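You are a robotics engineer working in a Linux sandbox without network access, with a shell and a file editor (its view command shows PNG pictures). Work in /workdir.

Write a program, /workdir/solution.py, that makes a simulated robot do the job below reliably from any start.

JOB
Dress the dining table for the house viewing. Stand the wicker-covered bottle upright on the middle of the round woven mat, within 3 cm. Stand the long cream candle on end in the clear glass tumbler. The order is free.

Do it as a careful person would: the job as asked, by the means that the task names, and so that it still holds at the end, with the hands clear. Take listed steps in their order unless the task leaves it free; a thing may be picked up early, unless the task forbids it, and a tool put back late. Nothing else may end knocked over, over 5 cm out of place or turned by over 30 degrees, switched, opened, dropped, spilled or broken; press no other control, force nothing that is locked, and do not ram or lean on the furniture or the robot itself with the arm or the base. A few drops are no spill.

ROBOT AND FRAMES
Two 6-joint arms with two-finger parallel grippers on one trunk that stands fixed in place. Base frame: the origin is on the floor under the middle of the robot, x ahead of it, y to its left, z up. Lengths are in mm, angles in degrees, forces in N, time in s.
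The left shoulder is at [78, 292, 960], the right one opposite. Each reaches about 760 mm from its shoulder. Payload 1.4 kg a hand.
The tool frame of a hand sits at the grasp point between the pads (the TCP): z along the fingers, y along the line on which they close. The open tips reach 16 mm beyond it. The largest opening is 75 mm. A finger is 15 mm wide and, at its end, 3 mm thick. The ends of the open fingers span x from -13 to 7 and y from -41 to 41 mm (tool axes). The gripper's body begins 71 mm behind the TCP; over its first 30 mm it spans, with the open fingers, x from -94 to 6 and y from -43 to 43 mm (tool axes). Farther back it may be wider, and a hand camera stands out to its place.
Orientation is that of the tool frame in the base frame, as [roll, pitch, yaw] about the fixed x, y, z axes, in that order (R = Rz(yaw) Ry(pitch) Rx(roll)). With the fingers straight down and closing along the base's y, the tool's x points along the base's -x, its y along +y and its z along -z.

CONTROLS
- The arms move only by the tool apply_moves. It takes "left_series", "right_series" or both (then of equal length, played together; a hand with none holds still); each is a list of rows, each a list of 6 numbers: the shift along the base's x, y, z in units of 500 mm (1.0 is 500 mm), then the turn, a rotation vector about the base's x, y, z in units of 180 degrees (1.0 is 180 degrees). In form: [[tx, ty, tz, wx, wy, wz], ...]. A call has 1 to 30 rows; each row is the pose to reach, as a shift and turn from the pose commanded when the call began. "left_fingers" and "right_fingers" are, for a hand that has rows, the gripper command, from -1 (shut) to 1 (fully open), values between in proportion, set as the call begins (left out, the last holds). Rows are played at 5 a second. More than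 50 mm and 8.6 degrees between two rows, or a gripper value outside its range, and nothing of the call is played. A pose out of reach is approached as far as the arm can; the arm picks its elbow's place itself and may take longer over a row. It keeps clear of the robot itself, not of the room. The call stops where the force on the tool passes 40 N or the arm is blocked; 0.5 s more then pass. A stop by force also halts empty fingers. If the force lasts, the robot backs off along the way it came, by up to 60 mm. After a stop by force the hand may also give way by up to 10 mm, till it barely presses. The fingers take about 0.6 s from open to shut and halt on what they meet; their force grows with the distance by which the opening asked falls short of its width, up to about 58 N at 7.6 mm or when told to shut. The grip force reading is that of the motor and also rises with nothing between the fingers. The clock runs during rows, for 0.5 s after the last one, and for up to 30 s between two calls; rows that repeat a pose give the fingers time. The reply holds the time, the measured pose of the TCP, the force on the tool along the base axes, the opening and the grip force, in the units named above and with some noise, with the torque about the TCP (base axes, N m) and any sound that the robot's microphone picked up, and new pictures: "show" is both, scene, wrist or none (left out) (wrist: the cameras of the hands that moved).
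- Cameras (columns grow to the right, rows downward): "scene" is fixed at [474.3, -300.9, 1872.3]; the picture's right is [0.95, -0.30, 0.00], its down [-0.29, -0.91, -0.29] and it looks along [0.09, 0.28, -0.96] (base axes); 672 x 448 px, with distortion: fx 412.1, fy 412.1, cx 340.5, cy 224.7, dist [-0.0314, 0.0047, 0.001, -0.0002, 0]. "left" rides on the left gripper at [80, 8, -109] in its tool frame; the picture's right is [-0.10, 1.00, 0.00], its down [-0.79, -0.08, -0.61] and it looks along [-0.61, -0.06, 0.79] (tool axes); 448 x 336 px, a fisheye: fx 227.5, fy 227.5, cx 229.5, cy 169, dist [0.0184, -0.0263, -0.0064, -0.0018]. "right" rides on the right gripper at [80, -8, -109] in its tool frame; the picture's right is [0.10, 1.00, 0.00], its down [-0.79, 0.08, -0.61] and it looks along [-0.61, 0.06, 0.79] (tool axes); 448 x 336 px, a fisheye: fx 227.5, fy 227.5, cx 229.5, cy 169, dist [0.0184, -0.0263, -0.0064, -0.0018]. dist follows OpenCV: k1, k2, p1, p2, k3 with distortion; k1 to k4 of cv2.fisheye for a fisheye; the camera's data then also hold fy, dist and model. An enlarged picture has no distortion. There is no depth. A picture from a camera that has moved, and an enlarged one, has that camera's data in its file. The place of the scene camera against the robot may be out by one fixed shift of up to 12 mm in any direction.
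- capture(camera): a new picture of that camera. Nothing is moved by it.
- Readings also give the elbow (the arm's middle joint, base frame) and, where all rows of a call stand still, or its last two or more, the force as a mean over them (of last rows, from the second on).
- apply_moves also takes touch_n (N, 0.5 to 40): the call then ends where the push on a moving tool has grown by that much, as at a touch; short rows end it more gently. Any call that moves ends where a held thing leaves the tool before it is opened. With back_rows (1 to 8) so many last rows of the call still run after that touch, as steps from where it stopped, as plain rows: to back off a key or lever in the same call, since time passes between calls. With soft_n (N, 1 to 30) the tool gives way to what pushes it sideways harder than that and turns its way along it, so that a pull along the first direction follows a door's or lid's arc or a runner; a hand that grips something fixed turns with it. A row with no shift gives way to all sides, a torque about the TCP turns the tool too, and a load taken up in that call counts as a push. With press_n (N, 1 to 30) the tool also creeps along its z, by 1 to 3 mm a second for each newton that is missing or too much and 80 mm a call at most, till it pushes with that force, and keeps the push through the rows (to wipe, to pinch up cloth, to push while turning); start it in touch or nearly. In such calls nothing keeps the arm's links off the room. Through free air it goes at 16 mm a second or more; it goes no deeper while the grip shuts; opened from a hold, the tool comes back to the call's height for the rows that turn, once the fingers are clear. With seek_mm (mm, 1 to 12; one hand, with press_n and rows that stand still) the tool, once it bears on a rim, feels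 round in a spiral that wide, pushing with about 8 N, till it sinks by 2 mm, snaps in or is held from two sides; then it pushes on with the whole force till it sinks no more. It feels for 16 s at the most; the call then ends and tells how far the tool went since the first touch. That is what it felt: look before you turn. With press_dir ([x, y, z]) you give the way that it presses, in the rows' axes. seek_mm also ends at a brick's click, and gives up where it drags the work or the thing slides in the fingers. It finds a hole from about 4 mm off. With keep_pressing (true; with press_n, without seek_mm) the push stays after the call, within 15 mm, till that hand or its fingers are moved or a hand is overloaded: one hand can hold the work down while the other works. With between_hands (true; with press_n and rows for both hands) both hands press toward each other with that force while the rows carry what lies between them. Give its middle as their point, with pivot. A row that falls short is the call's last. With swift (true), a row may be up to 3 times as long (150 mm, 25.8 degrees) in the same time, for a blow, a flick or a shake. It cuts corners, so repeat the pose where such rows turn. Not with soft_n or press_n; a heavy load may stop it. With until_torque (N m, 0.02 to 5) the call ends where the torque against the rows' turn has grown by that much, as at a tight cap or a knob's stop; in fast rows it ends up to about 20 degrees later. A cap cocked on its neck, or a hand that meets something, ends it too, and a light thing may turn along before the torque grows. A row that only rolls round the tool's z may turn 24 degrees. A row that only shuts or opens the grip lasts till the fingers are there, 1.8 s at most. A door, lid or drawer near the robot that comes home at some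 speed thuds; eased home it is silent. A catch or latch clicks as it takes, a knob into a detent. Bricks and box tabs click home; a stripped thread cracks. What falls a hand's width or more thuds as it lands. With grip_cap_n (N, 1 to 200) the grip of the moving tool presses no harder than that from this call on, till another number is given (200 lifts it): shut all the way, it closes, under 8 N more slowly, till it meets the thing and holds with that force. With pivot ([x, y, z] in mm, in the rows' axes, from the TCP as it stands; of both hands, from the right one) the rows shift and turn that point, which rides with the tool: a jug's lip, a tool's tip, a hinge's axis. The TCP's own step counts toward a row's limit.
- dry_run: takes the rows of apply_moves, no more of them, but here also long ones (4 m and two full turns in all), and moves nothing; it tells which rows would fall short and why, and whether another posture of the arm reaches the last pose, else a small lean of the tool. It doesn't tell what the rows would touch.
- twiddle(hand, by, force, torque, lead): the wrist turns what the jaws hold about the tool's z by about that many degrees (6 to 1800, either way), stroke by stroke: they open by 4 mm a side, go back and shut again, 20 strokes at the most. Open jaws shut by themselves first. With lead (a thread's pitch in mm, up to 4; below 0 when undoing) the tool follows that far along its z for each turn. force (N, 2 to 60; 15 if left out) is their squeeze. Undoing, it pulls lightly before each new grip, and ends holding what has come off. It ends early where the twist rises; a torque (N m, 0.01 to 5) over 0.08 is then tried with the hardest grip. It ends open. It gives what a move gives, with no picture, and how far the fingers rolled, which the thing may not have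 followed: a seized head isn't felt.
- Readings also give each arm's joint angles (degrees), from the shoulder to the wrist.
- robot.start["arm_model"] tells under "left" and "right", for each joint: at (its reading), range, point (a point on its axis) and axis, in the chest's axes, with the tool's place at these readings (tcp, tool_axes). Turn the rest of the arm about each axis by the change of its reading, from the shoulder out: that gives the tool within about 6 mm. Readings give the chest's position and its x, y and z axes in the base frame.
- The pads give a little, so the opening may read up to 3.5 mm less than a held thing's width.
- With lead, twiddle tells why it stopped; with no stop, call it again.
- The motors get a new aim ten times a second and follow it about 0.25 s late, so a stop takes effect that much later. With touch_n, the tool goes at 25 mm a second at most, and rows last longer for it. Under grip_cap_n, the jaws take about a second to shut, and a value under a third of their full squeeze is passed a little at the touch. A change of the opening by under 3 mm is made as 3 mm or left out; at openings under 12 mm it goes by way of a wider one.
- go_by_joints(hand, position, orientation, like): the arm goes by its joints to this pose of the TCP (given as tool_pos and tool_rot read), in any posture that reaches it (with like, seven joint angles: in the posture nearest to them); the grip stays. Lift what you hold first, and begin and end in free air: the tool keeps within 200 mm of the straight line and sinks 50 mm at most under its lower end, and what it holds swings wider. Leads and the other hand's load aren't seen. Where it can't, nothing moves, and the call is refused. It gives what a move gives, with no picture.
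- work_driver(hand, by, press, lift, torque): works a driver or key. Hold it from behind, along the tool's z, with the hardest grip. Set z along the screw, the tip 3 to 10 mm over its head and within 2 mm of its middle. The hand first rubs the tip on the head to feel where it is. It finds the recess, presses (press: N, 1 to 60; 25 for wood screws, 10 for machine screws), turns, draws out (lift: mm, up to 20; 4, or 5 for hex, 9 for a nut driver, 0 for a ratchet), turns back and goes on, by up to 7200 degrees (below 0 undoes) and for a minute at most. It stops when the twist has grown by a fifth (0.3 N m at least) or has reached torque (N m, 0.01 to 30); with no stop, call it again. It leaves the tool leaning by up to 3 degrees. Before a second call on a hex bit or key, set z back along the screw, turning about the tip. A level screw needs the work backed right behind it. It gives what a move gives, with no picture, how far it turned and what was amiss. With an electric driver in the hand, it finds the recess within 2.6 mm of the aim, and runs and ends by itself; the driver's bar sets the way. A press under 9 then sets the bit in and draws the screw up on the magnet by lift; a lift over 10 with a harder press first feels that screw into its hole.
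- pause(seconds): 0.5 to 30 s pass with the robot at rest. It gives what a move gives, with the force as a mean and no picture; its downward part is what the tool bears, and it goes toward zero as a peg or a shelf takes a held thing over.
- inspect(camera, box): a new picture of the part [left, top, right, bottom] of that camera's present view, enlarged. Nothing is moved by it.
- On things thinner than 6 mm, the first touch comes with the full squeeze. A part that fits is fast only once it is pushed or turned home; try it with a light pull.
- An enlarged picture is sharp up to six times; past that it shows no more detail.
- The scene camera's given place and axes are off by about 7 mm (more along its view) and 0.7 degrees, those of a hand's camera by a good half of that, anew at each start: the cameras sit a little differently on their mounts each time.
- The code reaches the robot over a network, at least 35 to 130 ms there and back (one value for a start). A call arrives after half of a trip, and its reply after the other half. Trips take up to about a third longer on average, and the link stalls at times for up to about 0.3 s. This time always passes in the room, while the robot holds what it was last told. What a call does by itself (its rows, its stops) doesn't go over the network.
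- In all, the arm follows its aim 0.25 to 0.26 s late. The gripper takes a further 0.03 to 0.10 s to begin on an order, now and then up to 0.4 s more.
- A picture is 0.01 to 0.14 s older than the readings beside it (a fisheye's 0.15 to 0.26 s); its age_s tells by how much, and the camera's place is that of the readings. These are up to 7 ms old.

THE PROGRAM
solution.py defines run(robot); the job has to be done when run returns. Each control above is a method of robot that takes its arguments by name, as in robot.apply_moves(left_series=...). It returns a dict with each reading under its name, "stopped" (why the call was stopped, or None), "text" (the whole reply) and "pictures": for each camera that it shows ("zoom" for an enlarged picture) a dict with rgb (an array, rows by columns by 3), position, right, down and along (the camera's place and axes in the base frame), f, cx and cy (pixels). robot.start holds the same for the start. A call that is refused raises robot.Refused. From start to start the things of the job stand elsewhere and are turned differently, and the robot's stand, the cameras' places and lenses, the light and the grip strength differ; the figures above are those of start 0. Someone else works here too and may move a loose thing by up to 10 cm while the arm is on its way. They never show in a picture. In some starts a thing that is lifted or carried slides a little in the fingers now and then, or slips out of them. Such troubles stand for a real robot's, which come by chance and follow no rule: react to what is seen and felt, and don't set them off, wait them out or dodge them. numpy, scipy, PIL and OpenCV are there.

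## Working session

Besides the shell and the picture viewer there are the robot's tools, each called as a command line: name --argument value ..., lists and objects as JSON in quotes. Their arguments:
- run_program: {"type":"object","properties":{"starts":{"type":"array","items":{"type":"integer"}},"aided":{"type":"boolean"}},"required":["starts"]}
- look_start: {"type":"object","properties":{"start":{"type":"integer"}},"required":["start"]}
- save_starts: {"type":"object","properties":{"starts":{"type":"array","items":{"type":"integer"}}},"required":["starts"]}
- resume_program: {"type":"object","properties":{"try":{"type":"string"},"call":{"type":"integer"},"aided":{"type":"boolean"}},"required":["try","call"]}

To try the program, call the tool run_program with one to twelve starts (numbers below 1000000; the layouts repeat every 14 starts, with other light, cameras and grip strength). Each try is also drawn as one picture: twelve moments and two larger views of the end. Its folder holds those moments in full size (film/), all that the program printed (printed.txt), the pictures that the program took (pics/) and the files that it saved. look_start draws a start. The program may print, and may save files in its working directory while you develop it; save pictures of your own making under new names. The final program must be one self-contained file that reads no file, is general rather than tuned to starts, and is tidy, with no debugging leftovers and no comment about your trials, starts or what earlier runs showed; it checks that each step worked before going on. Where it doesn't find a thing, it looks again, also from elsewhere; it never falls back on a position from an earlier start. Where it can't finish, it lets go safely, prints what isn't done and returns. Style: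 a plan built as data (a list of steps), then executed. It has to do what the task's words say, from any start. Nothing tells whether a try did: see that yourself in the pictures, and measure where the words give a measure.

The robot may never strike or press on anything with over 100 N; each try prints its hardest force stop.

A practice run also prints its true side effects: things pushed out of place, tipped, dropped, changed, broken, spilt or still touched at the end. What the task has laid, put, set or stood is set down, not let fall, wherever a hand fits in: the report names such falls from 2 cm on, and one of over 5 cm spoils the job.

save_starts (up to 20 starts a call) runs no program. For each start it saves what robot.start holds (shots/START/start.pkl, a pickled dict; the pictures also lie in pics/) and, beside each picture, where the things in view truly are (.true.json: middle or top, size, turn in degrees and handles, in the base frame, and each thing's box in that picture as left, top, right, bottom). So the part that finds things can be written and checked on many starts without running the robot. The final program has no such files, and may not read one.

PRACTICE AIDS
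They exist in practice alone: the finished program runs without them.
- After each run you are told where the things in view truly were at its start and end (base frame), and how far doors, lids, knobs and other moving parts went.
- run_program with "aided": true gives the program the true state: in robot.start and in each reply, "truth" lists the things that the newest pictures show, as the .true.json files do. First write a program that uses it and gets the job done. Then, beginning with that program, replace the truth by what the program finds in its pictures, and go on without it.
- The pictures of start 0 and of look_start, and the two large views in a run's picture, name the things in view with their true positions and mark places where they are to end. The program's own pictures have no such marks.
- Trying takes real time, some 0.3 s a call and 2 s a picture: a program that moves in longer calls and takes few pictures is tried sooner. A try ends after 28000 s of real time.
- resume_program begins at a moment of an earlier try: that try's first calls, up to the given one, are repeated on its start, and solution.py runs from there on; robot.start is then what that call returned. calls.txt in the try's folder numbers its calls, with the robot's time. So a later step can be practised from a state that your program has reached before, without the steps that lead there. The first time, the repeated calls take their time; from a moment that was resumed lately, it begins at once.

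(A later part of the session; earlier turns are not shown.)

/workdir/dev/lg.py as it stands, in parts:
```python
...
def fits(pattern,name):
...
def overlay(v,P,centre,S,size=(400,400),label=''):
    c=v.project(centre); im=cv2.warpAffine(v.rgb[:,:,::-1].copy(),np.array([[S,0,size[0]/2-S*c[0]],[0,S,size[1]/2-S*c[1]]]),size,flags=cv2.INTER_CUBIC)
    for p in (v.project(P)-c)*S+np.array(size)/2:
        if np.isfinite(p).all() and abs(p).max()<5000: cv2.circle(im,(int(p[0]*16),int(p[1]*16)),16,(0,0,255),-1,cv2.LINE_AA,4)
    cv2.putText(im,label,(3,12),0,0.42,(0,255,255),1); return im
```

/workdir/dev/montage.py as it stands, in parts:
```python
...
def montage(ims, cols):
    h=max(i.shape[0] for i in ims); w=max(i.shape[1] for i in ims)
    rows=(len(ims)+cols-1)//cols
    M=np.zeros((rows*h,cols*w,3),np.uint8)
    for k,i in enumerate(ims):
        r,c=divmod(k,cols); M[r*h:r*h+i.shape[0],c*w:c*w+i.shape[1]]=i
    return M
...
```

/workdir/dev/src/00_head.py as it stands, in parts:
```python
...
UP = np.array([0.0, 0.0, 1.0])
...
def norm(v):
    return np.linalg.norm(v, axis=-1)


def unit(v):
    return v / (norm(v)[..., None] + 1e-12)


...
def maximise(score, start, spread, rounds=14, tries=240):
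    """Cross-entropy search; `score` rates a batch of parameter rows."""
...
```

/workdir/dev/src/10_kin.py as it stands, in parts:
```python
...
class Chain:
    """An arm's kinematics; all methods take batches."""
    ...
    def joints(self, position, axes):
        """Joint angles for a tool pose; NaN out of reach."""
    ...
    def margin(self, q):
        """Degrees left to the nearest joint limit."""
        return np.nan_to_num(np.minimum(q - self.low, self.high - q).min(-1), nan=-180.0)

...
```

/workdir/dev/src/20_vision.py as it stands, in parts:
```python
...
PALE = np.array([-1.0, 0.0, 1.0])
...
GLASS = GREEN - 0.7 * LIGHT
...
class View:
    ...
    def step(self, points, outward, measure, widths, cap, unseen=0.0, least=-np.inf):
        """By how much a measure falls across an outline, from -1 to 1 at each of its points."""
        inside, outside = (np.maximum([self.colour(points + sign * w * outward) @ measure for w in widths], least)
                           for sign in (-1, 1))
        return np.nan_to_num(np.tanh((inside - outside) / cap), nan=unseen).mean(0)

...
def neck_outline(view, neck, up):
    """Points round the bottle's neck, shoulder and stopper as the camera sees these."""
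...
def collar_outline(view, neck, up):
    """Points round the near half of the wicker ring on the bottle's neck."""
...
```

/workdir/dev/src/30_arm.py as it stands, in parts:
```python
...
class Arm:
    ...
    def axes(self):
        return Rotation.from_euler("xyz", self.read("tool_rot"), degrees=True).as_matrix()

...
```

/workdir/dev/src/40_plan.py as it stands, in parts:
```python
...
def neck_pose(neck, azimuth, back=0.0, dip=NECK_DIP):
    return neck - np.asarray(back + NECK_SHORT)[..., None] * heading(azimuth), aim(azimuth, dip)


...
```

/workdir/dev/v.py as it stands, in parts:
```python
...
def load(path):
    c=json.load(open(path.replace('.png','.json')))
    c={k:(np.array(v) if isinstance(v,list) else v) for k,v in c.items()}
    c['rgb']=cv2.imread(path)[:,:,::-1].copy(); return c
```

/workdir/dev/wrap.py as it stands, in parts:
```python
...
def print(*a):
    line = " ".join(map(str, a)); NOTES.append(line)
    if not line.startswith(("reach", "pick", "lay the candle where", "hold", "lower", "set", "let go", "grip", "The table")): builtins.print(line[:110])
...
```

```bash
cd /workdir && cat runs/027_start1/notes.txt | cut -c1-170
```

```text
   #3 t6       TRUE candle [567.0, 296.0, 761.0] -11.00 0 [750.0, 772.0]
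   #3 t6       TRUE demi [412.0, -342.0, 883.0] -93.00 0 [750.0, 1016.0]
   #3 t6       TRUE tumbler [516.0, 511.0, 796.0] -173.00 0 [750.0, 842.0]
   #3 t6       TRUE seagrass [541.0, 8.0, 759.0] -91.00 0 [756.0, 762.0]
   #3 t6       TRUE stopper [413.0, -342.0, 1014.0] -93.00 0 [1000.0, 1028.0]
   #3 t6 spot mat [555.1   1.8 762. ] 0.66
   #4 t6 spot bottle ([ 424.3 -350.8  750. ] 183.00) 0.89
   #5 t6 spot tumbler [526.1 511.4 842. ] 0.99
   #6 t6 in tumbler [ 12.7 -25.9   0. ] [  4.1 -15.8] 0.40
   #7 t6 spot candle ([459.9 318.1 760. ] [ 1.  -0.2  0. ]) 0.92
   #7 t6 direct (135.00 1.00 10.00) -999.00
   #7 t6 relay (105.00 1.00 -24.00) [385. 323. 760.] 90.00
pick the candle up
   #9 t18 near candle [558.2 292.7 762. ] -12.64 0.80
   #9 t18 roll 0.00 offset [-19.7  -3.1   0. ]
   #11 t20 near candle [557.9 294.4 761.6] -12.83 0.68
   #14 t23 near candle [557.5 295.3 761.2] -12.82 0.69
   #26 t34 lags [ 5.  4.  6.  6.  6.  6.  6.  7.  8. 11. 15.]
   #27 t35 touch [543.8 297.9 766.5] 106.08
lay the candle where it can be taken for standing
   #43 t54 lags [ 2.  2.  2.  1.  2.  2.  2.  2.  2.  3.  4.  7. 11.]
   #44 t55 touch [366.3 302.7 765.9] 0.00
   #49 t66       TRUE candle [372.0, 326.0, 761.0] 90.00 34 [745.0, 776.0]
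   #49 t66 spot mat [554.9   1.9 762. ] 0.67
   #50 t66 spot bottle ([ 424.3 -350.8  750. ] 186.00) 0.90
   #51 t66 spot tumbler [525.9 511.3 842. ] 0.99
   #52 t66 in tumbler [ 15.9 -22.1   0. ] [  3.2 -17. ] 0.42
   #53 t66 spot candle ([383.7 206.4 760. ] [-0.  1.  0.]) 0.94
   #53 t66 direct (135.00 1.00 10.00) 22.00
pick the candle up
   #55 t74 near candle [372.4 317.8 763.2] 90.10 0.87
   #55 t74 roll 0.00 offset [-8.6 -8.6  0. ]
   #57 t77 near candle [371.4 317.4 767.6] 90.22 0.79
   #59 t79 near candle [371.1 318.6 764.9] 90.13 0.79
   #71 t90 lags [ 3.  3.  3.  3.  2.  3.  3.  2.  3.  7. 11.]
   #72 t91 touch [371.5 333.5 768.5] 134.90
hold the candle upright over the tumbler
   #74 t94 azimuth -11.09
lower the candle into the tumbler
   #76 t100       TRUE candle [511.0, 500.0, 1028.0] 38.00 89 [907.0, 1149.0]
   #77 t100 rim [0.  0.1 0. ] 0.86
   #77 t100 held candle [ 9.9 10.1 -0. ] [1.9 3.4] 0.79 foot z 901.50
   #79 t103       TRUE candle [515.0, 506.0, 1029.0] -111.00 92 [908.0, 1150.0]
   #80 t103 rim [-0.1  0.4  0. ] 0.88
   #80 t103 held candle [ 1.2 -2.4 -0. ] [-0.1  0. ] 0.76 foot z 902.00
   #115 t134 lags [ 1. -1.  1.  1.  0.  1.  1.  1.  0.  1.  1.  2.  1.  0.  0.  1.  0.  1.  1.  1.  1.  0.  1.  0. -0.  1.  1. -0.  0.  1.  0.  1.  2.  5.  9.]
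   #116 t134 touch [514.8 508.2 891. ] 756.00
set the candle plumb
   #117 t134       TRUE candle [520.0, 507.0, 882.0] -123.00 93 [761.0, 1004.0]
   #118 t134 rim [ 0.  -0.4  0. ] 0.64
   #118 t134 held candle [-7.7 -2.7  0. ] [-1.3 -1.2] 0.80 foot z 762.00
   #130 t148 lags [-0.  1. -0. -0. -0.  3.  7. 10.]
   #132 t149       TRUE candle [517.0, 505.0, 882.0] -134.00 95 [761.0, 1004.0]
   #133 t149 rim [ 0.3 -0.4  0. ] 0.70
   #133 t149 held candle [-7.1 -2.4  0. ] [-2.6 -1.8] 0.81 foot z 762.00
   #144 t161 lags [ 1. -1.  0.  0.  1.  0.  4.  8.]
   #146 t162       TRUE candle [519.0, 511.0, 882.0] -129.00 94 [761.0, 1004.0]
   #147 t162 rim [-0.   0.3  0. ] 0.68
   #147 t162 held candle [-7.5 -7.2  0. ] [-1.8 -1.2] 0.80 foot z 762.00
let go of the candle
   #152 t174       TRUE candle [521.0, 516.0, 882.0] -152.00 92 [761.0, 1003.0]
   #152 t174 spot mat [554.8   2.  762. ] 0.67
   #153 t174 spot bottle ([ 424.4 -350.8  750. ] 186.00) 0.90
   #154 t174 spot tumbler [526.1 512.3 842. ] 0.90
   #155 t174 in tumbler [7.3 5.5 0. ] [-0.6  1.3] 0.87
   #155 t174 bottle off by [-130.4 -352.8   -0. ]
   #155 t174 bottle side right 12.06 handle 173.94
reach for the bottle
   #157 t180 neck [ 407.3 -363.  1001.7] [1.9 3.8] 0.55
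   #159 t183 neck [ 397.9 -353.2  977.9] [-2.7  6.7] 0.60
   #164 t187 neck [ 398.2 -345.3  980.5] [-0.4 -0.7] 0.28
trouble: the hand camera does not see the bottle's neck
   #169 t196 spot mat [554.8   1.5 762. ] 0.66
   #170 t196 spot bottle ([ 424.3 -350.6  750. ] 186.00) 0.90
   #171 t196 spot tumbler [526.1 511.9 842. ] 0.91
   #172 t196 in tumbler [7.3 5.9 0. ] [-0.6  1.2] 0.88
   #172 t196 bottle off by [-130.5 -352.1   -0. ]
   #172 t196 bottle side right 12.09 handle 173.91
reach for the bottle
   #174 t200 neck [ 407.7 -365.4 1004.6] [-1.1  2.2] 0.55
   #176 t203 neck [ 398.7 -352.9  975.9] [1.6 5.4] 0.52
   #181 t208 neck [ 424.9 -335.9  995.5] [8.  5.8] 0.26
trouble: the hand camera does not see the bottle's neck
   #186 t217 spot mat [554.5   1.9 762. ] 0.67
   #187 t217 spot bottle ([ 424.3 -350.2  750. ] 186.00) 0.90
   #188 t217 spot tumbler [526.1 512.  842. ] 0.91
   #189 t217 in tumbler [7.2 6.  0. ] [-0.6  1.1] 0.88
   #189 t217 bottle off by [-130.1 -352.    -0. ]
   #189 t217 bottle side right 12.16 handle 173.84
reach for the bottle
   #191 t222 neck [ 407.3 -366.1 1005.3] [1.2 3.7] 0.52
   #193 t224 neck [ 397.1 -353.8  976.3] [2.6 6.6] 0.55
   #198 t229 neck [ 426.6 -336.7  996.7] [7.7 5.7] 0.25
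trouble: the hand camera does not see the bottle's neck
   #203 t237       TRUE demi [412.0, -340.0, 883.0] -94.00 0 [750.0, 1016.0]
   #203 t237 spot mat [554.7   2.  762. ] 0.67
   #204 t237 spot bottle ([ 424.4 -349.3  750. ] 183.00) 0.90
   #205 t237 spot tumbler [526.  512.3 842. ] 0.90
   #206 t237 in tumbler [7.4 5.7 0. ] [-0.6  1.2] 0.87
   #206 t237 bottle off by [-130.4 -351.3   -0. ]
   #206 t237 bottle side right 8.29 handle 174.71
reach for the bottle
   #208 t242 neck [ 396.5 -339.6 1002.8] [1.5 2.7] 0.57
trouble: a pose is out of the right arm's reach
trouble: a pose is out of the right arm's reach
   #212 t247 spot mat [554.7   1.8 762. ] 0.66
   #213 t247 spot bottle ([ 424.3 -349.4  750. ] 183.00) 0.90
   #214 t247 spot tumbler [526.1 512.3 842. ] 0.91
   #215 t247 in tumbler [7.4 5.6 0. ] [-0.6  1.3] 0.87
   #215 t247 bottle off by [-130.4 -351.2   -0. ]
   #215 t247 bottle side right 8.28 handle 174.72
reach for the bottle
   #217 t252 neck [ 391.9 -344.2 1003.6] [-0.3  4.1] 0.54
trouble: a pose is out of the right arm's reach
trouble: a pose is out of the right arm's reach
   #221 t258 spot mat [554.9   2.  762. ] 0.66
   #222 t258 spot bottle ([ 424.4 -349.4  750. ] 183.00) 0.90
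   #223 t258 spot tumbler [526.1 511.9 842. ] 0.91
   #224 t258 in tumbler [7.6 5.8 0. ] [-0.9  1.5] 0.87
   #224 t258 bottle off by [-130.5 -351.4   -0. ]
   #224 t258 bottle side right 8.28 handle 174.72
reach for the bottle
trouble: the right arm fell short
   #230 t268 spot mat [554.5   2.2 762. ] 0.66
   #231 t268 spot bottle ([ 424.5 -349.4  750. ] 186.00) 0.90
   #232 t268 spot tumbler [526.2 511.9 842. ] 0.90
   #233 t268 in tumbler [7.3 6.1 0. ] [-0.7  1.2] 0.87
   #233 t268 bottle off by [-130.  -351.6   -0. ]
   #233 t268 bottle side right 12.27 handle 173.73
reach for the bottle
   #235 t274 neck [ 408.7 -360.4 1004.6] [-1.5  2.3] 0.52
   #237 t276 neck [ 399.4 -350.5  981.4] [-7.3  5. ] 0.59
   #241 t280 neck [ 431.3 -332.4 1000.7] [5.6 6. ] 0.24
trouble: the hand camera does not see the bottle's neck
   #246 t288       TRUE stopper [413.0, -340.0, 1014.0] -95.00 0 [1000.0, 1028.0]
   #246 t288 spot mat [554.9   1.8 762. ] 0.66
   #247 t288 spot bottle ([ 424.3 -349.   750. ] 183.00) 0.90
   #248 t288 spot tumbler [526.2 511.9 842. ] 0.90
   #249 t288 in tumbler [7.3 6.  0. ] [-0.6  1.2] 0.87
   #249 t288 bottle off by [-130.5 -350.7   -0. ]
   #249 t288 bottle side right 8.34 handle 174.66
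reach for the bottle
   #251 t293 neck [ 386.8 -340.  1002.6] [1.7 1.6] 0.55
trouble: a pose is out of the right arm's reach
trouble: a pose is out of the right arm's reach
   #255 t298 spot mat [554.6   1.8 762. ] 0.67
   #256 t298 spot bottle ([ 424.4 -349.   750. ] 183.00) 0.90
   #257 t298 spot tumbler [526.2 512.  842. ] 0.90
   #258 t298 in tumbler [7.2 6.  0. ] [-0.6  1.2] 0.88
   #258 t298 bottle off by [-130.2 -350.8   -0. ]
   #258 t298 bottle side right 8.34 handle 174.66
Not done: the bottle stands on the middle of the mat
```

```bash
cd /workdir && cat dev/lg.py; cat dev/montage.py; ls runs/027_start1/pics | head -80; sed -n 155,168p runs/027_start1/calls.txt | cut -c1-250
```

```text
import sys,pickle,json,time,glob
sys.path.insert(0,'/workdir/dev')
for _f in sorted(glob.glob('/workdir/dev/src/[0-4]*.py')): exec(open(_f).read())
from montage import montage
np.set_printoptions(suppress=True,linewidth=200,precision=1)
def fits(pattern,name):
    for d in sorted(glob.glob('/workdir/runs/'+pattern)):
        try: L=pickle.load(open(d+'/log.pkl','rb'))
        except Exception: continue
        for f in L:
            if f[0]==name:
                p=dict(f[2]); 
                if isinstance(p['rgb'],bytes): p['rgb']=cv2.imdecode(np.frombuffer(p['rgb'],np.uint8),1)
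                T=f[5]
                yield d.split('/')[-1]+'#%d'%f[1],View(p),f[3],f[4],(lambda n,T=T:next((t for k,t in T.items() if n in k),None)),f[6]
def overlay(v,P,centre,S,size=(400,400),label=''):
    c=v.project(centre); im=cv2.warpAffine(v.rgb[:,:,::-1].copy(),np.array([[S,0,size[0]/2-S*c[0]],[0,S,size[1]/2-S*c[1]]]),size,flags=cv2.INTER_CUBIC)
    for p in (v.project(P)-c)*S+np.array(size)/2:
        if np.isfinite(p).all() and abs(p).max()<5000: cv2.circle(im,(int(p[0]*16),int(p[1]*16)),16,(0,0,255),-1,cv2.LINE_AA,4)
    cv2.putText(im,label,(3,12),0,0.42,(0,255,255),1); return im
import sys, cv2, numpy as np
def montage(ims, cols):
    h=max(i.shape[0] for i in ims); w=max(i.shape[1] for i in ims)
    rows=(len(ims)+cols-1)//cols
    M=np.zeros((rows*h,cols*w,3),np.uint8)
    for k,i in enumerate(ims):
        r,c=divmod(k,cols); M[r*h:r*h+i.shape[0],c*w:c*w+i.shape[1]]=i
    return M
if __name__=='__main__':
    out=sys.argv[1]; cols=int(sys.argv[2])
    ims=[]
    for f in sys.argv[3:]:
        i=cv2.imread(f); cv2.putText(i,f[-34:],(4,14),0,0.45,(0,255,255),1); ims.append(i)
    cv2.imwrite(out,montage(ims,cols))
000_left.json
000_left.png
000_right.json
000_right.png
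000_scene.json
000_scene.png
004_scene.json
004_scene.png
005_zoom.json
005_zoom.png
006_zoom.json
006_zoom.png
007_zoom.json
007_zoom.png
008_zoom.json
008_zoom.png
011_left.json
011_left.png
013_left.json
013_left.png
017_left.json
017_left.png
059_scene.json
059_scene.png
060_zoom.json
060_zoom.png
061_zoom.json
061_zoom.png
062_zoom.json
062_zoom.png
063_zoom.json
063_zoom.png
066_left.json
066_left.png
068_left.json
068_left.png
070_left.json
070_left.png
091_scene.json
091_scene.png
092_zoom.json
092_zoom.png
094_scene.json
094_scene.png
095_zoom.json
095_zoom.png
136_scene.json
136_scene.png
137_zoom.json
137_zoom.png
152_scene.json
152_scene.png
153_zoom.json
153_zoom.png
167_scene.json
167_scene.png
168_zoom.json
168_zoom.png
174_scene.json
174_scene.png
175_zoom.json
175_zoom.png
176_zoom.json
176_zoom.png
177_zoom.json
177_zoom.png
179_right.json
179_right.png
181_right.json
181_right.png
186_right.json
186_right.png
187_zoom.json
187_zoom.png
193_scene.json
193_scene.png
194_zoom.json
194_zoom.png
195_zoom.json
195_zoom.png
155 175.0 s inspect
156 180.2 s apply_moves
157 180.3 s capture
158 182.9 s apply_moves
159 183.0 s capture
160 185.4 s apply_moves
161 186.4 s apply_moves
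162 187.4 s apply_moves
163 187.5 s capture
164 187.6 s inspect
165 189.0 s apply_moves
166 190.6 s apply_moves
167 192.4 s apply_moves
168 195.6 s apply_moves
```

```bash
cd /workdir && cat > dev/k1.py <<'E'
from lg import *
ims=[]
for n,v,a,o,T,last in fits(sys.argv[1],'fit_neck'):
    (p,up),q=o
    P=np.vstack([neck_outline(v,p[None],up[None])[0][0],collar_outline(v,p[None],up[None])[0][0]])
    S=min(3.0,2.4*norm(p-v.position)/v.focal[0]*1.2)
    ims.append(overlay(v,P,p,S,(330,330),n[-12:]+' %.2f d%.0f'%(q,norm(p-v.position))))
cv2.imwrite('/workdir/dev/m1.png',montage(ims[:int(sys.argv[2])],4))
E
cd dev && python k1.py '027_start[016]' 16 && python montage.py m2.png 3 ../runs/027_start1/pics/{179_right,181_right,186_right}.png
```

```text
(no output)
```

View /workdir/dev/m1.png

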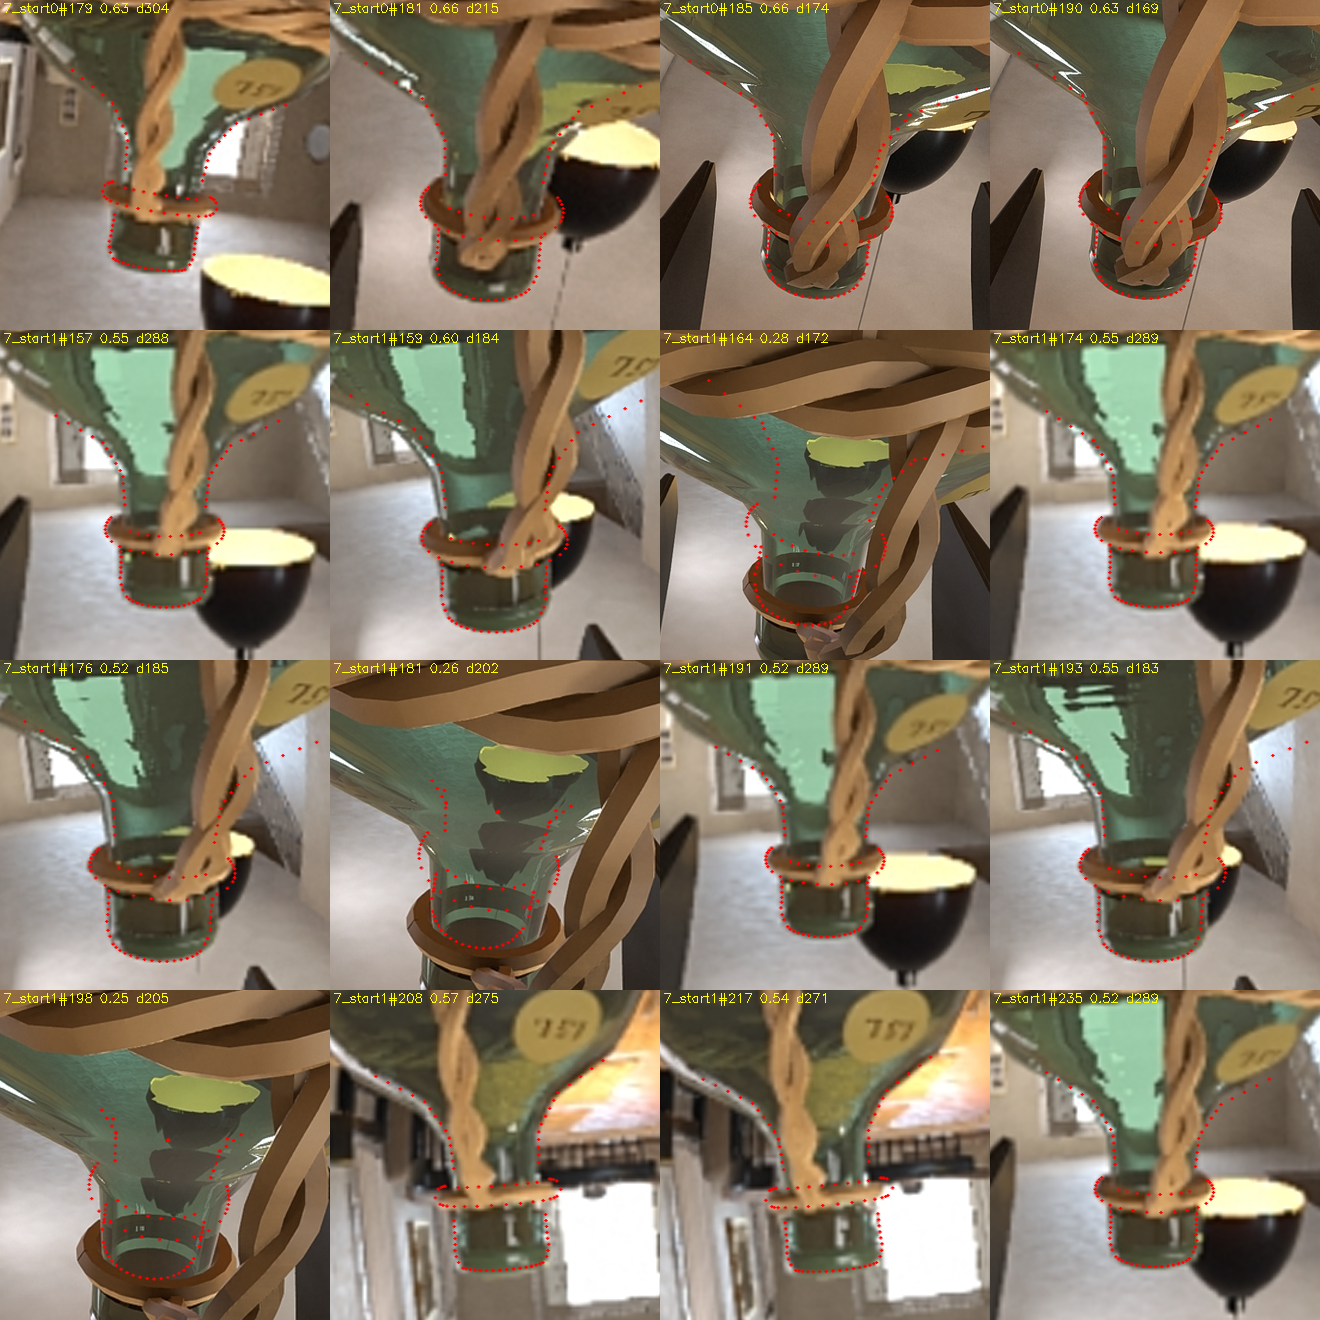

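View /workdir/dev/m2.png

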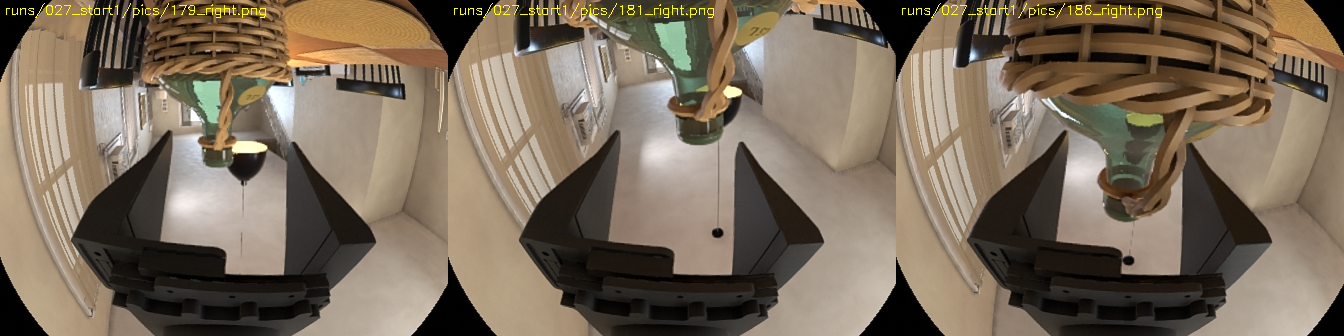

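```bash
cd /workdir/dev && cat > k2.py <<'E'
from lg import *
for n,v,a,o,T,last in fits(sys.argv[1],'fit_neck'):
    (p,up),q=o
    print(n[-12:],'tcp',last['right_tool_pos'],last['right_tool_rot'],'q',last['right_joint angles'],'neck',p,'%.2f'%q, last.get('right_ft_force'))
E
python k2.py '027_start1' | head -12; python - <<'E'
import pickle,numpy as np
s=pickle.load(open('/workdir/shots/1/start.pkl','rb'))
print(s['arm_model']['right'])
E
```

```text
{'at': [-23.61, 8.0, 0.0, 97.91, 74.59, 90.41, -23.03], 'range': [[-148.0, 173.0], [-88.0, 118.0], [0.0, 0.0], [2.0, 175.0], [-88.0, 88.0], [2.0, 178.0], [-118.0, 118.0]], 'point': [[60.0, -300.0, -40.9], [78.3, -308.0, 0.0], [78.3, -308.0, 0.0], [112.0, -322.7, 261.4], [343.0, -423.7, 252.0], [378.6, -439.3, 177.6], [342.0, -423.5, 142.7]], 'axis': [[0.0, 0.0, 1.0], [0.4005, 0.9163, 0.0], [0.0, 0.0, 0.0], [0.4005, 0.9163, 0.0], [0.4005, 0.9163, 0.0], [-0.9162, 0.4005, 0.0088], [-0.0109, -0.0031, -0.9999]], 'slides': [False, False, False, False, False, False, False], 'tcp': [296.6, -423.5, 12.2], 'tool_axes': [[-0.9999, 0.0101, 0.0109], [0.0101, 0.9999, -0.0032], [-0.0109, -0.0031, -0.9999]]}Traceback (most recent call last):
  File "/workdir/dev/k2.py", line 4, in <module>
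    print(n[-12:],'tcp',last['right_tool_pos'],last['right_tool_rot'],'q',last['right_joint angles'],'neck',p,'%.2f'%q, last.get('right_ft_force'))
                        ~~~~^^^^^^^^^^^^^^^^^^
KeyError: 'right_tool_pos'
```

```bash
cd /workdir/dev && cat > k2.py <<'E'
from lg import *
for n,v,a,o,T,last in fits(sys.argv[1],'fit_neck'):
    (p,up),q=o
    print(n[-12:],'cam',v.position,v.axes[2]*100,'tcp',last.get('right_tool_pos'),last.get('right_tool_rot'),'q',last.get('right_joint angles'),'neck',p,'%.2f'%q, list(last)[:8])
E
python k2.py '027_start1' | head -7; cat ../runs/027_start1/pics/186_right.json; ls ../runs/027_start1
```

```text
7_start1#157 cam [ 132.  -419.7  939.5] [89.1 25.3 37.7] tcp None None q None neck [ 407.3 -363.  1001.7] 0.55 ['stopped', 'taken']
7_start1#159 cam [ 228.1 -411.9  936.7] [79.3 23.2 56.3] tcp None None q None neck [ 397.9 -353.2  977.9] 0.60 ['stopped', 'taken']
7_start1#164 cam [ 251.  -399.8  909.4] [79.7 28.4 53.3] tcp None None q None neck [ 398.2 -345.3  980.5] 0.28 ['stopped', '2.22 times; it has an f, cx and cy of its own']
7_start1#174 cam [ 131.7 -419.7  938.4] [89.1 25.5 37.5] tcp None None q None neck [ 407.7 -365.4 1004.6] 0.55 ['stopped', 'taken']
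7_start1#176 cam [ 228.5 -413.6  938.4] [79.2 23.  56.6] tcp None None q None neck [ 398.7 -352.9  975.9] 0.52 ['stopped', 'taken']
7_start1#181 cam [ 254.3 -400.3  909.2] [78.8 29.  54.4] tcp None None q None neck [ 424.9 -335.9  995.5] 0.26 ['stopped', '2.16 times; it has an f, cx and cy of its own']
7_start1#191 cam [ 131.7 -421.1  938.9] [89.1 25.7 37.4] tcp None None q None neck [ 407.3 -366.1 1005.3] 0.52 ['stopped', 'taken']
{"position": [251.0, -399.8, 909.4], "right": [-0.2164, 0.9582, -0.1873], "down": [-0.5645, 0.0338, 0.8247], "along": [0.7966, 0.2842, 0.5335], "f": 227.5, "cx": 229.5, "cy": 169.0, "fy": 227.5, "dist": [0.0184, -0.0263, -0.0064, -0.0018], "model": "fisheye", "age_s": 0.172}calls.txt
film
film.png
log.pkl
notes.txt
pics
printed.txt
solution.py
```

```bash
cd /workdir/dev && cat > k3.py <<'E'
from lg import *
s=pickle.load(open('/workdir/runs/../shots/1/start.pkl','rb'))
ch=Chain(s['arm_model']['right'],np.array(s['chest position']))
print(ch.base,ch.upper,ch.fore,ch.neck,ch.tool,ch.bend)
p0=s['pictures']['right']; R0=Rotation.from_euler('xyz',s['right_tool_rot'],degrees=True).as_matrix()
C=np.array([p0['right'],p0['down'],p0['along']])@R0; c=(np.array(p0['position'])-s['right_tool_pos'])@R0
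for f in ('179','181','186','199','201','206'):
    try: j=json.load(open('/workdir/runs/027_start1/pics/%s_right.json'%f))
    except: continue
    A=np.array([j['right'],j['down'],j['along']]); R=np.linalg.solve(A,C); pos=np.array(j['position'])-R@c
    print(f,pos,R[:,2]*100,ch.joints(pos,R),j['age_s'])
E
python k3.py; ls ../runs/027_start1/pics | grep right.png | tr '\n' ' '
```

```text
[  60.1 -300.   960.2] 263.97299104264425 252.29022969588024 74.0515855600001 [ 43.9   0.  166.2] 13.774747192668613
179 [ 254.4 -385.   987.2] [ 94.2  20.1 -26.7] [-67.  -45.4 151.6  39.5  18.9 -54.3] 0.185
181 [ 337.9 -380.  1010.1] [97.7 20.4 -5.7] [-43.8 -38.3 164.5 -30.5  34.5  -5.2] 0.181
186 [ 361.2 -361.   978.8] [97.5 20.4 -8.4] [-32.5 -30.3 168.7 -41.7  45.9  -9.9] 0.172
000_right.png 179_right.png 181_right.png 186_right.png 198_right.png 200_right.png 205_right.png 216_right.png 218_right.png 223_right.png 234_right.png 243_right.png 261_right.png 263_right.png 266_right.png 278_right.png 
```

```bash
cd /workdir/dev && cat >> k3.py <<'E'
for az,neck in ((8.29,[396.5,-339.6,1002.8]),(12.06,[407.3,-363,1001.7]),(8.29,[424.4,-349.3,982]),(20,[424.4,-349.3,982])):
  for back in (170,120,90,70,55,35,0):
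    print(az,back,[ (ch.joints(*neck_pose(np.array(neck),az,back,dip)).round()) for dip in (5,15)], ch.margin(ch.joints(*neck_pose(np.array(neck),az,back))).round())
E
python k3.py; cat ../runs/027_start6/notes.txt | grep -v -e spot -e 'in tumbler' | cut -c1-170; cat ../runs/027_start10/notes.txt | grep -v -e spot -e 'in tumbler' | cut -c1-170
```

```text
[  60.1 -300.   960.2] 263.97299104264425 252.29022969588024 74.0515855600001 [ 43.9   0.  166.2] 13.774747192668613
179 [ 254.4 -385.   987.2] [ 94.2  20.1 -26.7] [-67.  -45.4 151.6  39.5  18.9 -54.3] 0.185
181 [ 337.9 -380.  1010.1] [97.7 20.4 -5.7] [-43.8 -38.3 164.5 -30.5  34.5  -5.2] 0.181
186 [ 361.2 -361.   978.8] [97.5 20.4 -8.4] [-32.5 -30.3 168.7 -41.7  45.9  -9.9] 0.172
8.29 170 [array([ -87.,  -27.,  149.,  102.,    7., -135.]), array([-78., -49., 146.,  70.,  15., -78.])] -17.0
8.29 120 [array([-56., -69., 168.,   2.,  26., -10.]), array([-50., -62., 157.,  21.,  35., -22.])] 7.0
8.29 90 [array([-42., -61., 169., -10.,  40.,  -6.]), array([-38., -56., 158.,   9.,  46., -15.])] 6.0
8.29 70 [array([-35., -54., 168., -17.,  47.,  -5.]), array([-32., -51., 158.,   2.,  52., -12.])] 7.0
8.29 55 [array([-31., -49., 167., -22.,  51.,  -4.]), array([-28., -47., 157.,  -2.,  55., -11.])] 8.0
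8.29 35 [array([-26., -42., 166., -28.,  56.,  -3.]), array([-24., -41., 156.,  -7.,  59.,  -9.])] 9.0
8.29 0 [array([-20., -30., 162., -37.,  62.,  -3.]), array([-18., -31., 152., -15.,  64.,  -7.])] 13.0
12.06 170 [array([ -82.,  -17.,  142.,   90.,    6., -126.]), array([-76., -34., 142.,  65.,  15., -83.])] -8.0
12.06 120 [array([-61., -48., 165., -10.,  18., -16.]), array([-56., -45., 153.,  18.,  26., -33.])] 10.0
12.06 90 [array([-50., -43., 165., -22.,  28.,  -9.]), array([-46., -42., 154.,   5.,  35., -22.])] 10.0
12.06 70 [array([-44., -38., 164., -27.,  35.,  -7.]), array([-40., -39., 154.,  -1.,  40., -18.])] 11.0
12.06 55 [array([-39., -35., 164., -31.,  39.,  -6.]), array([-36., -36., 153.,  -5.,  44., -16.])] 11.0
12.06 35 [array([-35., -30., 162., -35.,  44.,  -5.]), array([-32., -31., 152., -10.,  48., -14.])] 13.0
12.06 0 [array([-28., -21., 158., -41.,  50.,  -4.]), array([-26., -24., 149., -16.,  54., -11.])] 17.0
8.29 170 [array([-71., -63., 168.,  11.,  12., -25.]), array([-65., -57., 158.,  31.,  23., -40.])] 7.0
8.29 120 [array([-48., -55., 172., -19.,  34.,  -7.]), array([-43., -52., 162.,   4.,  41., -18.])] 3.0
8.29 90 [array([-37., -44., 171., -30.,  44.,  -5.]), array([-34., -45., 161.,  -7.,  49., -13.])] 4.0
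8.29 70 [array([-32., -37., 170., -36.,  50.,  -4.]), array([-29., -39., 160., -12.,  54., -11.])] 5.0
8.29 55 [array([-29., -31., 168., -40.,  53.,  -4.]), array([-26., -34., 158., -16.,  57., -10.])] 7.0
8.29 35 [array([-25., -25., 166., -45.,  57.,  -3.]), array([-23., -29., 156., -20.,  60.,  -9.])] 9.0
8.29 0 [array([-20., -15., 160., -50.,  62.,  -3.]), array([-18., -19., 152., -26.,  64.,  -7.])] 15.0
20 170 [array([ -73.,   -7.,  139.,   80.,    6., -122.]), array([-69., -22., 140.,  57.,  15., -86.])] -4.0
20 120 [array([-57., -31., 163., -22.,  14., -20.]), array([-53., -32., 151.,  13.,  23., -40.])] 12.0
20 90 [array([-48., -26., 164., -35.,  23., -12.]), array([-44., -30., 153.,  -2.,  30., -28.])] 11.0
20 70 [array([-42., -23., 163., -40.,  28.,  -9.]), array([-39., -27., 153.,  -8.,  34., -23.])] 12.0
20 55 [array([-38., -20., 162., -42.,  32.,  -8.]), array([-35., -25., 152., -12.,  37., -21.])] 13.0
20 35 [array([-34., -16., 160., -45.,  37.,  -7.]), array([-31., -21., 151., -17.,  41., -18.])] 15.0
20 0 [array([-27., -10., 156., -49.,  43.,  -5.]), array([-25., -15., 147., -22.,  47., -14.])] 19.0
   #3 t6       TRUE candle [342.0, 303.0, 761.0] -131.00 0 [750.0, 772.0]
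   #3 t6       TRUE demi [499.0, -340.0, 883.0] -90.00 0 [750.0, 1016.0]
   #3 t6       TRUE tumbler [496.0, 371.0, 796.0] 25.00 0 [750.0, 842.0]
   #3 t6       TRUE seagrass [491.0, -42.0, 759.0] -91.00 0 [756.0, 762.0]
   #3 t6       TRUE stopper [500.0, -340.0, 1014.0] -90.00 0 [1000.0, 1028.0]
   #7 t6 direct (135.00 -1.00 24.00) 22.00
pick the candle up
   #9 t13 near candle [333.3 292.1 765.6] -128.05 0.95
   #9 t13 roll 0.00 offset [-10.2 -21.1   0. ]
   #11 t16 near candle [335.5 290.3 764.4] -127.78 0.79
   #13 t17 near candle [336.  290.7 763.2] -127.96 0.80
   #25 t28 lags [ 3.  3.  3.  3.  3.  3.  3.  3.  4.  8. 11.]
   #26 t29 touch [327.3 280.4 766.2] 133.50
hold the candle upright over the tumbler
   #28 t33 azimuth 73.04
lower the candle into the tumbler
   #30 t40       TRUE candle [486.0, 352.0, 1011.0] -73.00 93 [889.0, 1132.0]
   #31 t40 rim [-0.5  0.   0. ] 0.82
   #31 t40 held candle [11.1 12.9 -0. ] [ 1.3 -2.3] 0.90 foot z 902.40
   #34 t44       TRUE candle [494.0, 370.0, 1010.0] -100.00 91 [889.0, 1130.0]
   #35 t44 rim [0.1 0.1 0. ] 0.89
   #35 t44 held candle [ 1.1  0.  -0. ] [ 0.2 -0.1] 0.89 foot z 901.90
   #68 t73 lags [-0.  2.  2.  3.  4.  4.  3.  3.  3.  4.  4.  4.  3.  4.  4.  4.  3.  3.  3.  2.  3.  4.  3.  3.  3.  3.  2.  4.  3.  3.  6.  9. 13.]
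   #69 t74 touch [489.3 370.  908.5] 773.50
set the candle plumb
   #70 t74       TRUE candle [493.0, 373.0, 882.0] -147.00 92 [761.0, 1004.0]
   #71 t74 rim [-0.  -0.1  0. ] 0.87
   #71 t74 held candle [-1. -4.  0.] [-1.4 -0.4] 0.92 foot z 762.00
let go of the candle
   #76 t88       TRUE candle [495.0, 372.0, 882.0] -108.00 92 [761.0, 1003.0]
   #79 t88 bottle off by [   8.2 -293.3   -0. ]
   #79 t88 bottle side right 0.91 handle -174.91
reach for the bottle
   #81 t93 neck [ 504.6 -341.1  984.7] [-4.3  2.9] 0.54
   #83 t96 neck [ 505.9 -338.4  987.3] [-5.4 -0. ] 0.60
   #87 t99 neck [ 488.2 -341.6  976.5] [3.5 1. ] 0.53
   #91 t102 neck [ 505.3 -340.4  988.9] [-3.3  1.7] 0.60
   #95 t105 neck [ 500.2 -340.4  985.1] [-1.9  2.1] 0.58
   #97 t108 at neck [ 0.7 -0.3  0.9]
grip the bottle's neck
   #98 t110 opening 36.60
set the bottle on the mat
   #99 t117 landed [ 0.  -0.2 18.5] heading 30.46 36.30
let go of the bottle
   #103 t126       TRUE demi [484.0, -52.0, 895.0] -60.00 0 [762.0, 1028.0]
   #103 t126       TRUE stopper [485.0, -51.0, 1027.0] -60.00 0 [1013.0, 1041.0]
   #106 t126 bottle off by [ -7.3 -10.4   0. ]
The table is dressed.
   #3 t7       TRUE candle [575.0, 237.0, 761.0] 6.00 0 [750.0, 772.0]
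   #3 t7       TRUE demi [488.0, -390.0, 883.0] -163.00 0 [750.0, 1016.0]
   #3 t7       TRUE tumbler [460.0, 372.0, 796.0] -10.00 0 [750.0, 842.0]
   #3 t7       TRUE seagrass [503.0, -47.0, 759.0] 88.00 0 [755.0, 763.0]
   #3 t7       TRUE stopper [488.0, -391.0, 1014.0] -163.00 0 [1000.0, 1028.0]
   #7 t7 direct (135.00 -1.00 10.00) -56.42
   #7 t7 relay (105.00 1.00 -24.00) [580.  303.1 760. ] 90.00
pick the candle up
   #9 t18 near candle [576.  230.1 767.2] 6.12 0.81
   #9 t18 roll 0.00 offset [9.2 0.4 0. ]
   #11 t21 near candle [575.6 232.8 764.8] 6.55 0.73
   #14 t24 near candle [577.1 233.4 764.7] 6.49 0.72
   #28 t37 lags [ 7.  7.  7.  7.  6.  6.  8.  8.  7.  8. 11. 15.]
   #29 t38 touch [567.  231.8 767.6] 109.74
lay the candle where it can be taken for standing
   #43 t56 lags [15. 14. 13. 13. 12. 13. 14. 14. 17. 20.]
   #44 t56 touch [582.4 291.  770. ] 15.00
   #49 t67       TRUE candle [590.0, 298.0, 761.0] 88.00 33 [745.0, 777.0]
   #53 t67 direct (135.00 -1.00 24.00) 19.60
pick the candle up
   #55 t76 near candle [582.3 306.3 766.7] 89.68 0.91
   #55 t76 roll 8.00 offset [ 3.3 14.   0. ]
   #57 t80 near candle [582.  305.2 769. ] 89.46 0.77
   #60 t82 near candle [582.1 303.7 767.8] 89.39 0.77
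   #76 t97 lags [ 4.  6.  5.  4.  6.  5.  5.  5.  3.  2.  4.  7. 11.]
   #82 t103 lags [ 1.  5.  9. 13.]
   #83 t104 touch [586.  318.3 769.9] 134.66
hold the candle upright over the tumbler
   #85 t108 azimuth -54.00
lower the candle into the tumbler
   #88 t116       TRUE candle [462.0, 374.0, 1019.0] -88.00 90 [898.0, 1140.0]
   #89 t116 rim [-0.8 -0.1  0. ] 0.90
   #89 t116 held candle [-1.9 -3.5 -0. ] [ 1.5 -1.1] 0.86 foot z 905.80
   #124 t147 lags [12. 12. 12. 12. 12. 13. 11. 12. 12. 12. 13. 14. 14. 13. 13. 12. 12. 13. 12. 12. 12. 12. 12. 12. 12. 12. 12. 12. 12. 13. 12. 13. 14. 18. 21.]
   #125 t148 touch [458.1 384.3 903.1] 768.10
set the candle plumb
   #126 t148       TRUE candle [463.0, 375.0, 882.0] -157.00 92 [761.0, 1004.0]
   #127 t148 rim [-0.2  0.3  0. ] 0.86
   #127 t148 held candle [-5.2 -5.1  0. ] [-0.4 -0.5] 0.91 foot z 762.00
let go of the candle
   #132 t162       TRUE candle [463.0, 377.0, 882.0] 170.00 92 [761.0, 1003.0]
   #135 t162 bottle off by [ -11.4 -338.8   -0. ]
   #135 t162 bottle side right -58.55 handle 175.55
reach for the bottle
   #137 t170 neck [ 496.8 -384.1  992. ] [ 1.2 10.7] 0.55
   #139 t172 neck [ 484.2 -399.1  983.5] [3.6 9.6] 0.70
   #142 t175 neck [ 487.4 -393.1  978.4] [2.4 6.6] 0.65
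   #146 t178 neck [ 488.2 -390.7  979.5] [2.5 9. ] 0.59
   #148 t181 at neck [0.3 0.1 0.7]
grip the bottle's neck
   #149 t183 opening 37.20
set the bottle on the mat
   #150 t190 landed [-3.1 -3.2  8.7] heading 21.19 37.20
let go of the bottle
   #154 t198       TRUE demi [489.0, -55.0, 895.0] -85.00 0 [761.0, 1028.0]
   #154 t198       TRUE stopper [490.0, -55.0, 1026.0] -85.00 0 [1012.0, 1041.0]
   #157 t198 bottle off by [-9.  -4.9  0. ]
The table is dressed.
```

```bash
cd /workdir/dev && cat > k4.py <<'E'
from lg import *
def fit_neck2(view, guess, tilt=0.0002):
    ahead = unit(guess - view.position)
    across = unit(np.cross(UP, ahead))
    axes = np.array([ahead, across, np.cross(ahead, across)])
    def score(rows, widths=(0.8, 2.0)):
        pose = guess + rows[:, :3] @ axes, unit(UP + np.radians(rows[:, 3:]) @ axes[:2])
        return (0.6 * view.step(*neck_outline(view, *pose), GLASS, widths, 0.3).mean(-1)
                + 0.4 * view.step(*collar_outline(view, *pose), -PALE, widths, 0.25).mean(-1)
                - tilt * np.square(rows[:, 3:]).sum(-1))
    out=[]
    for depth in (-24,-16,-8,0,8,16,24):
        start = maximise(lambda rows: score(rows, (1.5, 3.0)), [depth,0,0,0,0], [2, 2, 3, 4, 3], 6)[0]
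        row, quality = maximise(score, start, [3, 0.7, 0.7, 3, 2], 14)
        out.append((quality,row))
    return out,axes
for n,v,a,o,T,last in fits(sys.argv[1],'fit_neck'):
    (p,up),q=o
    if q<0.4 or v.fisheye: continue
    t=time.time(); out,axes=fit_neck2(v,p)
    print(n[-12:],p,'%.3f'%q,'t%.1f'%(time.time()-t))
    for qq,row in out: print('      %.3f'%qq,row,p+row[:3]@axes)
E
python k4.py '027_start[06]'; python k1.py '027_start6' 8
```

```text
7_start0#185 [ 658.2 -336.4  974.1] 0.658 t1.7
      0.658 [-0.   0.  -0.  -4.6  1.1] [ 658.2 -336.4  974.1]
      0.658 [ 0.1  0.  -0.  -4.6  1. ] [ 658.3 -336.4  974.1]
      0.658 [-0.1 -0.  -0.  -4.6  1.1] [ 658.2 -336.4  974.1]
      0.658 [-0.  -0.   0.  -4.6  1.1] [ 658.2 -336.4  974.1]
      0.658 [-0.1 -0.  -0.  -4.6  1.1] [ 658.2 -336.4  974.1]
      0.658 [-0.1 -0.   0.  -4.6  1.1] [ 658.2 -336.4  974.1]
      0.658 [ 0.  -0.   0.  -4.6  1.1] [ 658.3 -336.4  974.1]
7_start0#190 [ 656.9 -336.4  973.9] 0.632 t1.7
      0.631 [-4.4 -0.8 -0.9 -3.3  0.3] [ 653.5 -337.8  971.2]
      0.630 [-3.4 -0.4 -0.7 -2.4 -0.5] [ 654.2 -337.3  971.8]
      0.632 [-4.7 -0.8 -1.  -3.1  0.4] [ 653.2 -337.8  971. ]
      0.635 [-0.  -0.1  0.3 -3.   0.6] [ 656.7 -336.6  974.1]
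      0.635 [ 0.  -0.1  0.3 -3.1  0.5] [ 656.8 -336.6  974.2]
      0.635 [-0.  -0.1  0.3 -3.   0.5] [ 656.7 -336.5  974.1]
      0.635 [-0.1 -0.1  0.3 -2.9  0.6] [ 656.7 -336.6  974.1]
27_start6#87 [ 488.2 -341.6  976.5] 0.531 t1.7
      0.531 [0.1 0.  0.  3.9 0.9] [ 488.3 -341.6  976.5]
      0.531 [-0.  -0.  -0.   4.   0.9] [ 488.2 -341.6  976.5]
      0.531 [-0.1 -0.   0.   4.   0.9] [ 488.2 -341.6  976.4]
      0.531 [ 0.  -0.   0.   4.   0.9] [ 488.2 -341.6  976.5]
      0.531 [0.  0.  0.  4.  0.9] [ 488.3 -341.6  976.5]
      0.531 [-0.   0.   0.   3.9  0.9] [ 488.2 -341.6  976.5]
      0.518 [14.   1.7  2.7 -1.9  0.9] [ 499.8 -339.4  984.6]
27_start6#91 [ 505.3 -340.4  988.9] 0.599 t1.5
      0.599 [-0.  -0.   0.  -3.4  1.9] [ 505.2 -340.4  988.9]
      0.599 [-0.3 -0.  -0.1 -3.2  1.9] [ 505.1 -340.4  988.8]
      0.599 [-0.1 -0.  -0.  -3.3  1.9] [ 505.2 -340.4  988.9]
      0.599 [-0.3  0.  -0.1 -3.2  1.9] [ 505.1 -340.4  988.8]
      0.599 [-0.3 -0.  -0.1 -3.2  1.9] [ 505.  -340.4  988.7]
      0.599 [-0.  -0.   0.  -3.4  1.9] [ 505.2 -340.4  988.9]
      0.598 [-0.4 -0.  -0.1 -3.3  1.9] [ 504.9 -340.5  988.7]
27_start6#95 [ 500.2 -340.4  985.1] 0.578 t1.8
      0.577 [-0.1  0.  -0.  -1.9  2.2] [ 500.1 -340.4  985. ]
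      0.578 [ 0.  -0.  -0.  -1.9  2.2] [ 500.2 -340.4  985.1]
      0.578 [ 0.1 -0.   0.  -1.9  2.2] [ 500.2 -340.4  985.1]
      0.578 [ 0.  -0.  -0.  -1.8  2.2] [ 500.2 -340.4  985.1]
      0.578 [-0.1 -0.  -0.  -1.8  2.2] [ 500.1 -340.4  985. ]
      0.578 [-0.  -0.  -0.  -1.9  2.2] [ 500.2 -340.4  985.1]
      0.578 [-0.1 -0.   0.  -1.8  2.2] [ 500.1 -340.4  985.1]
```

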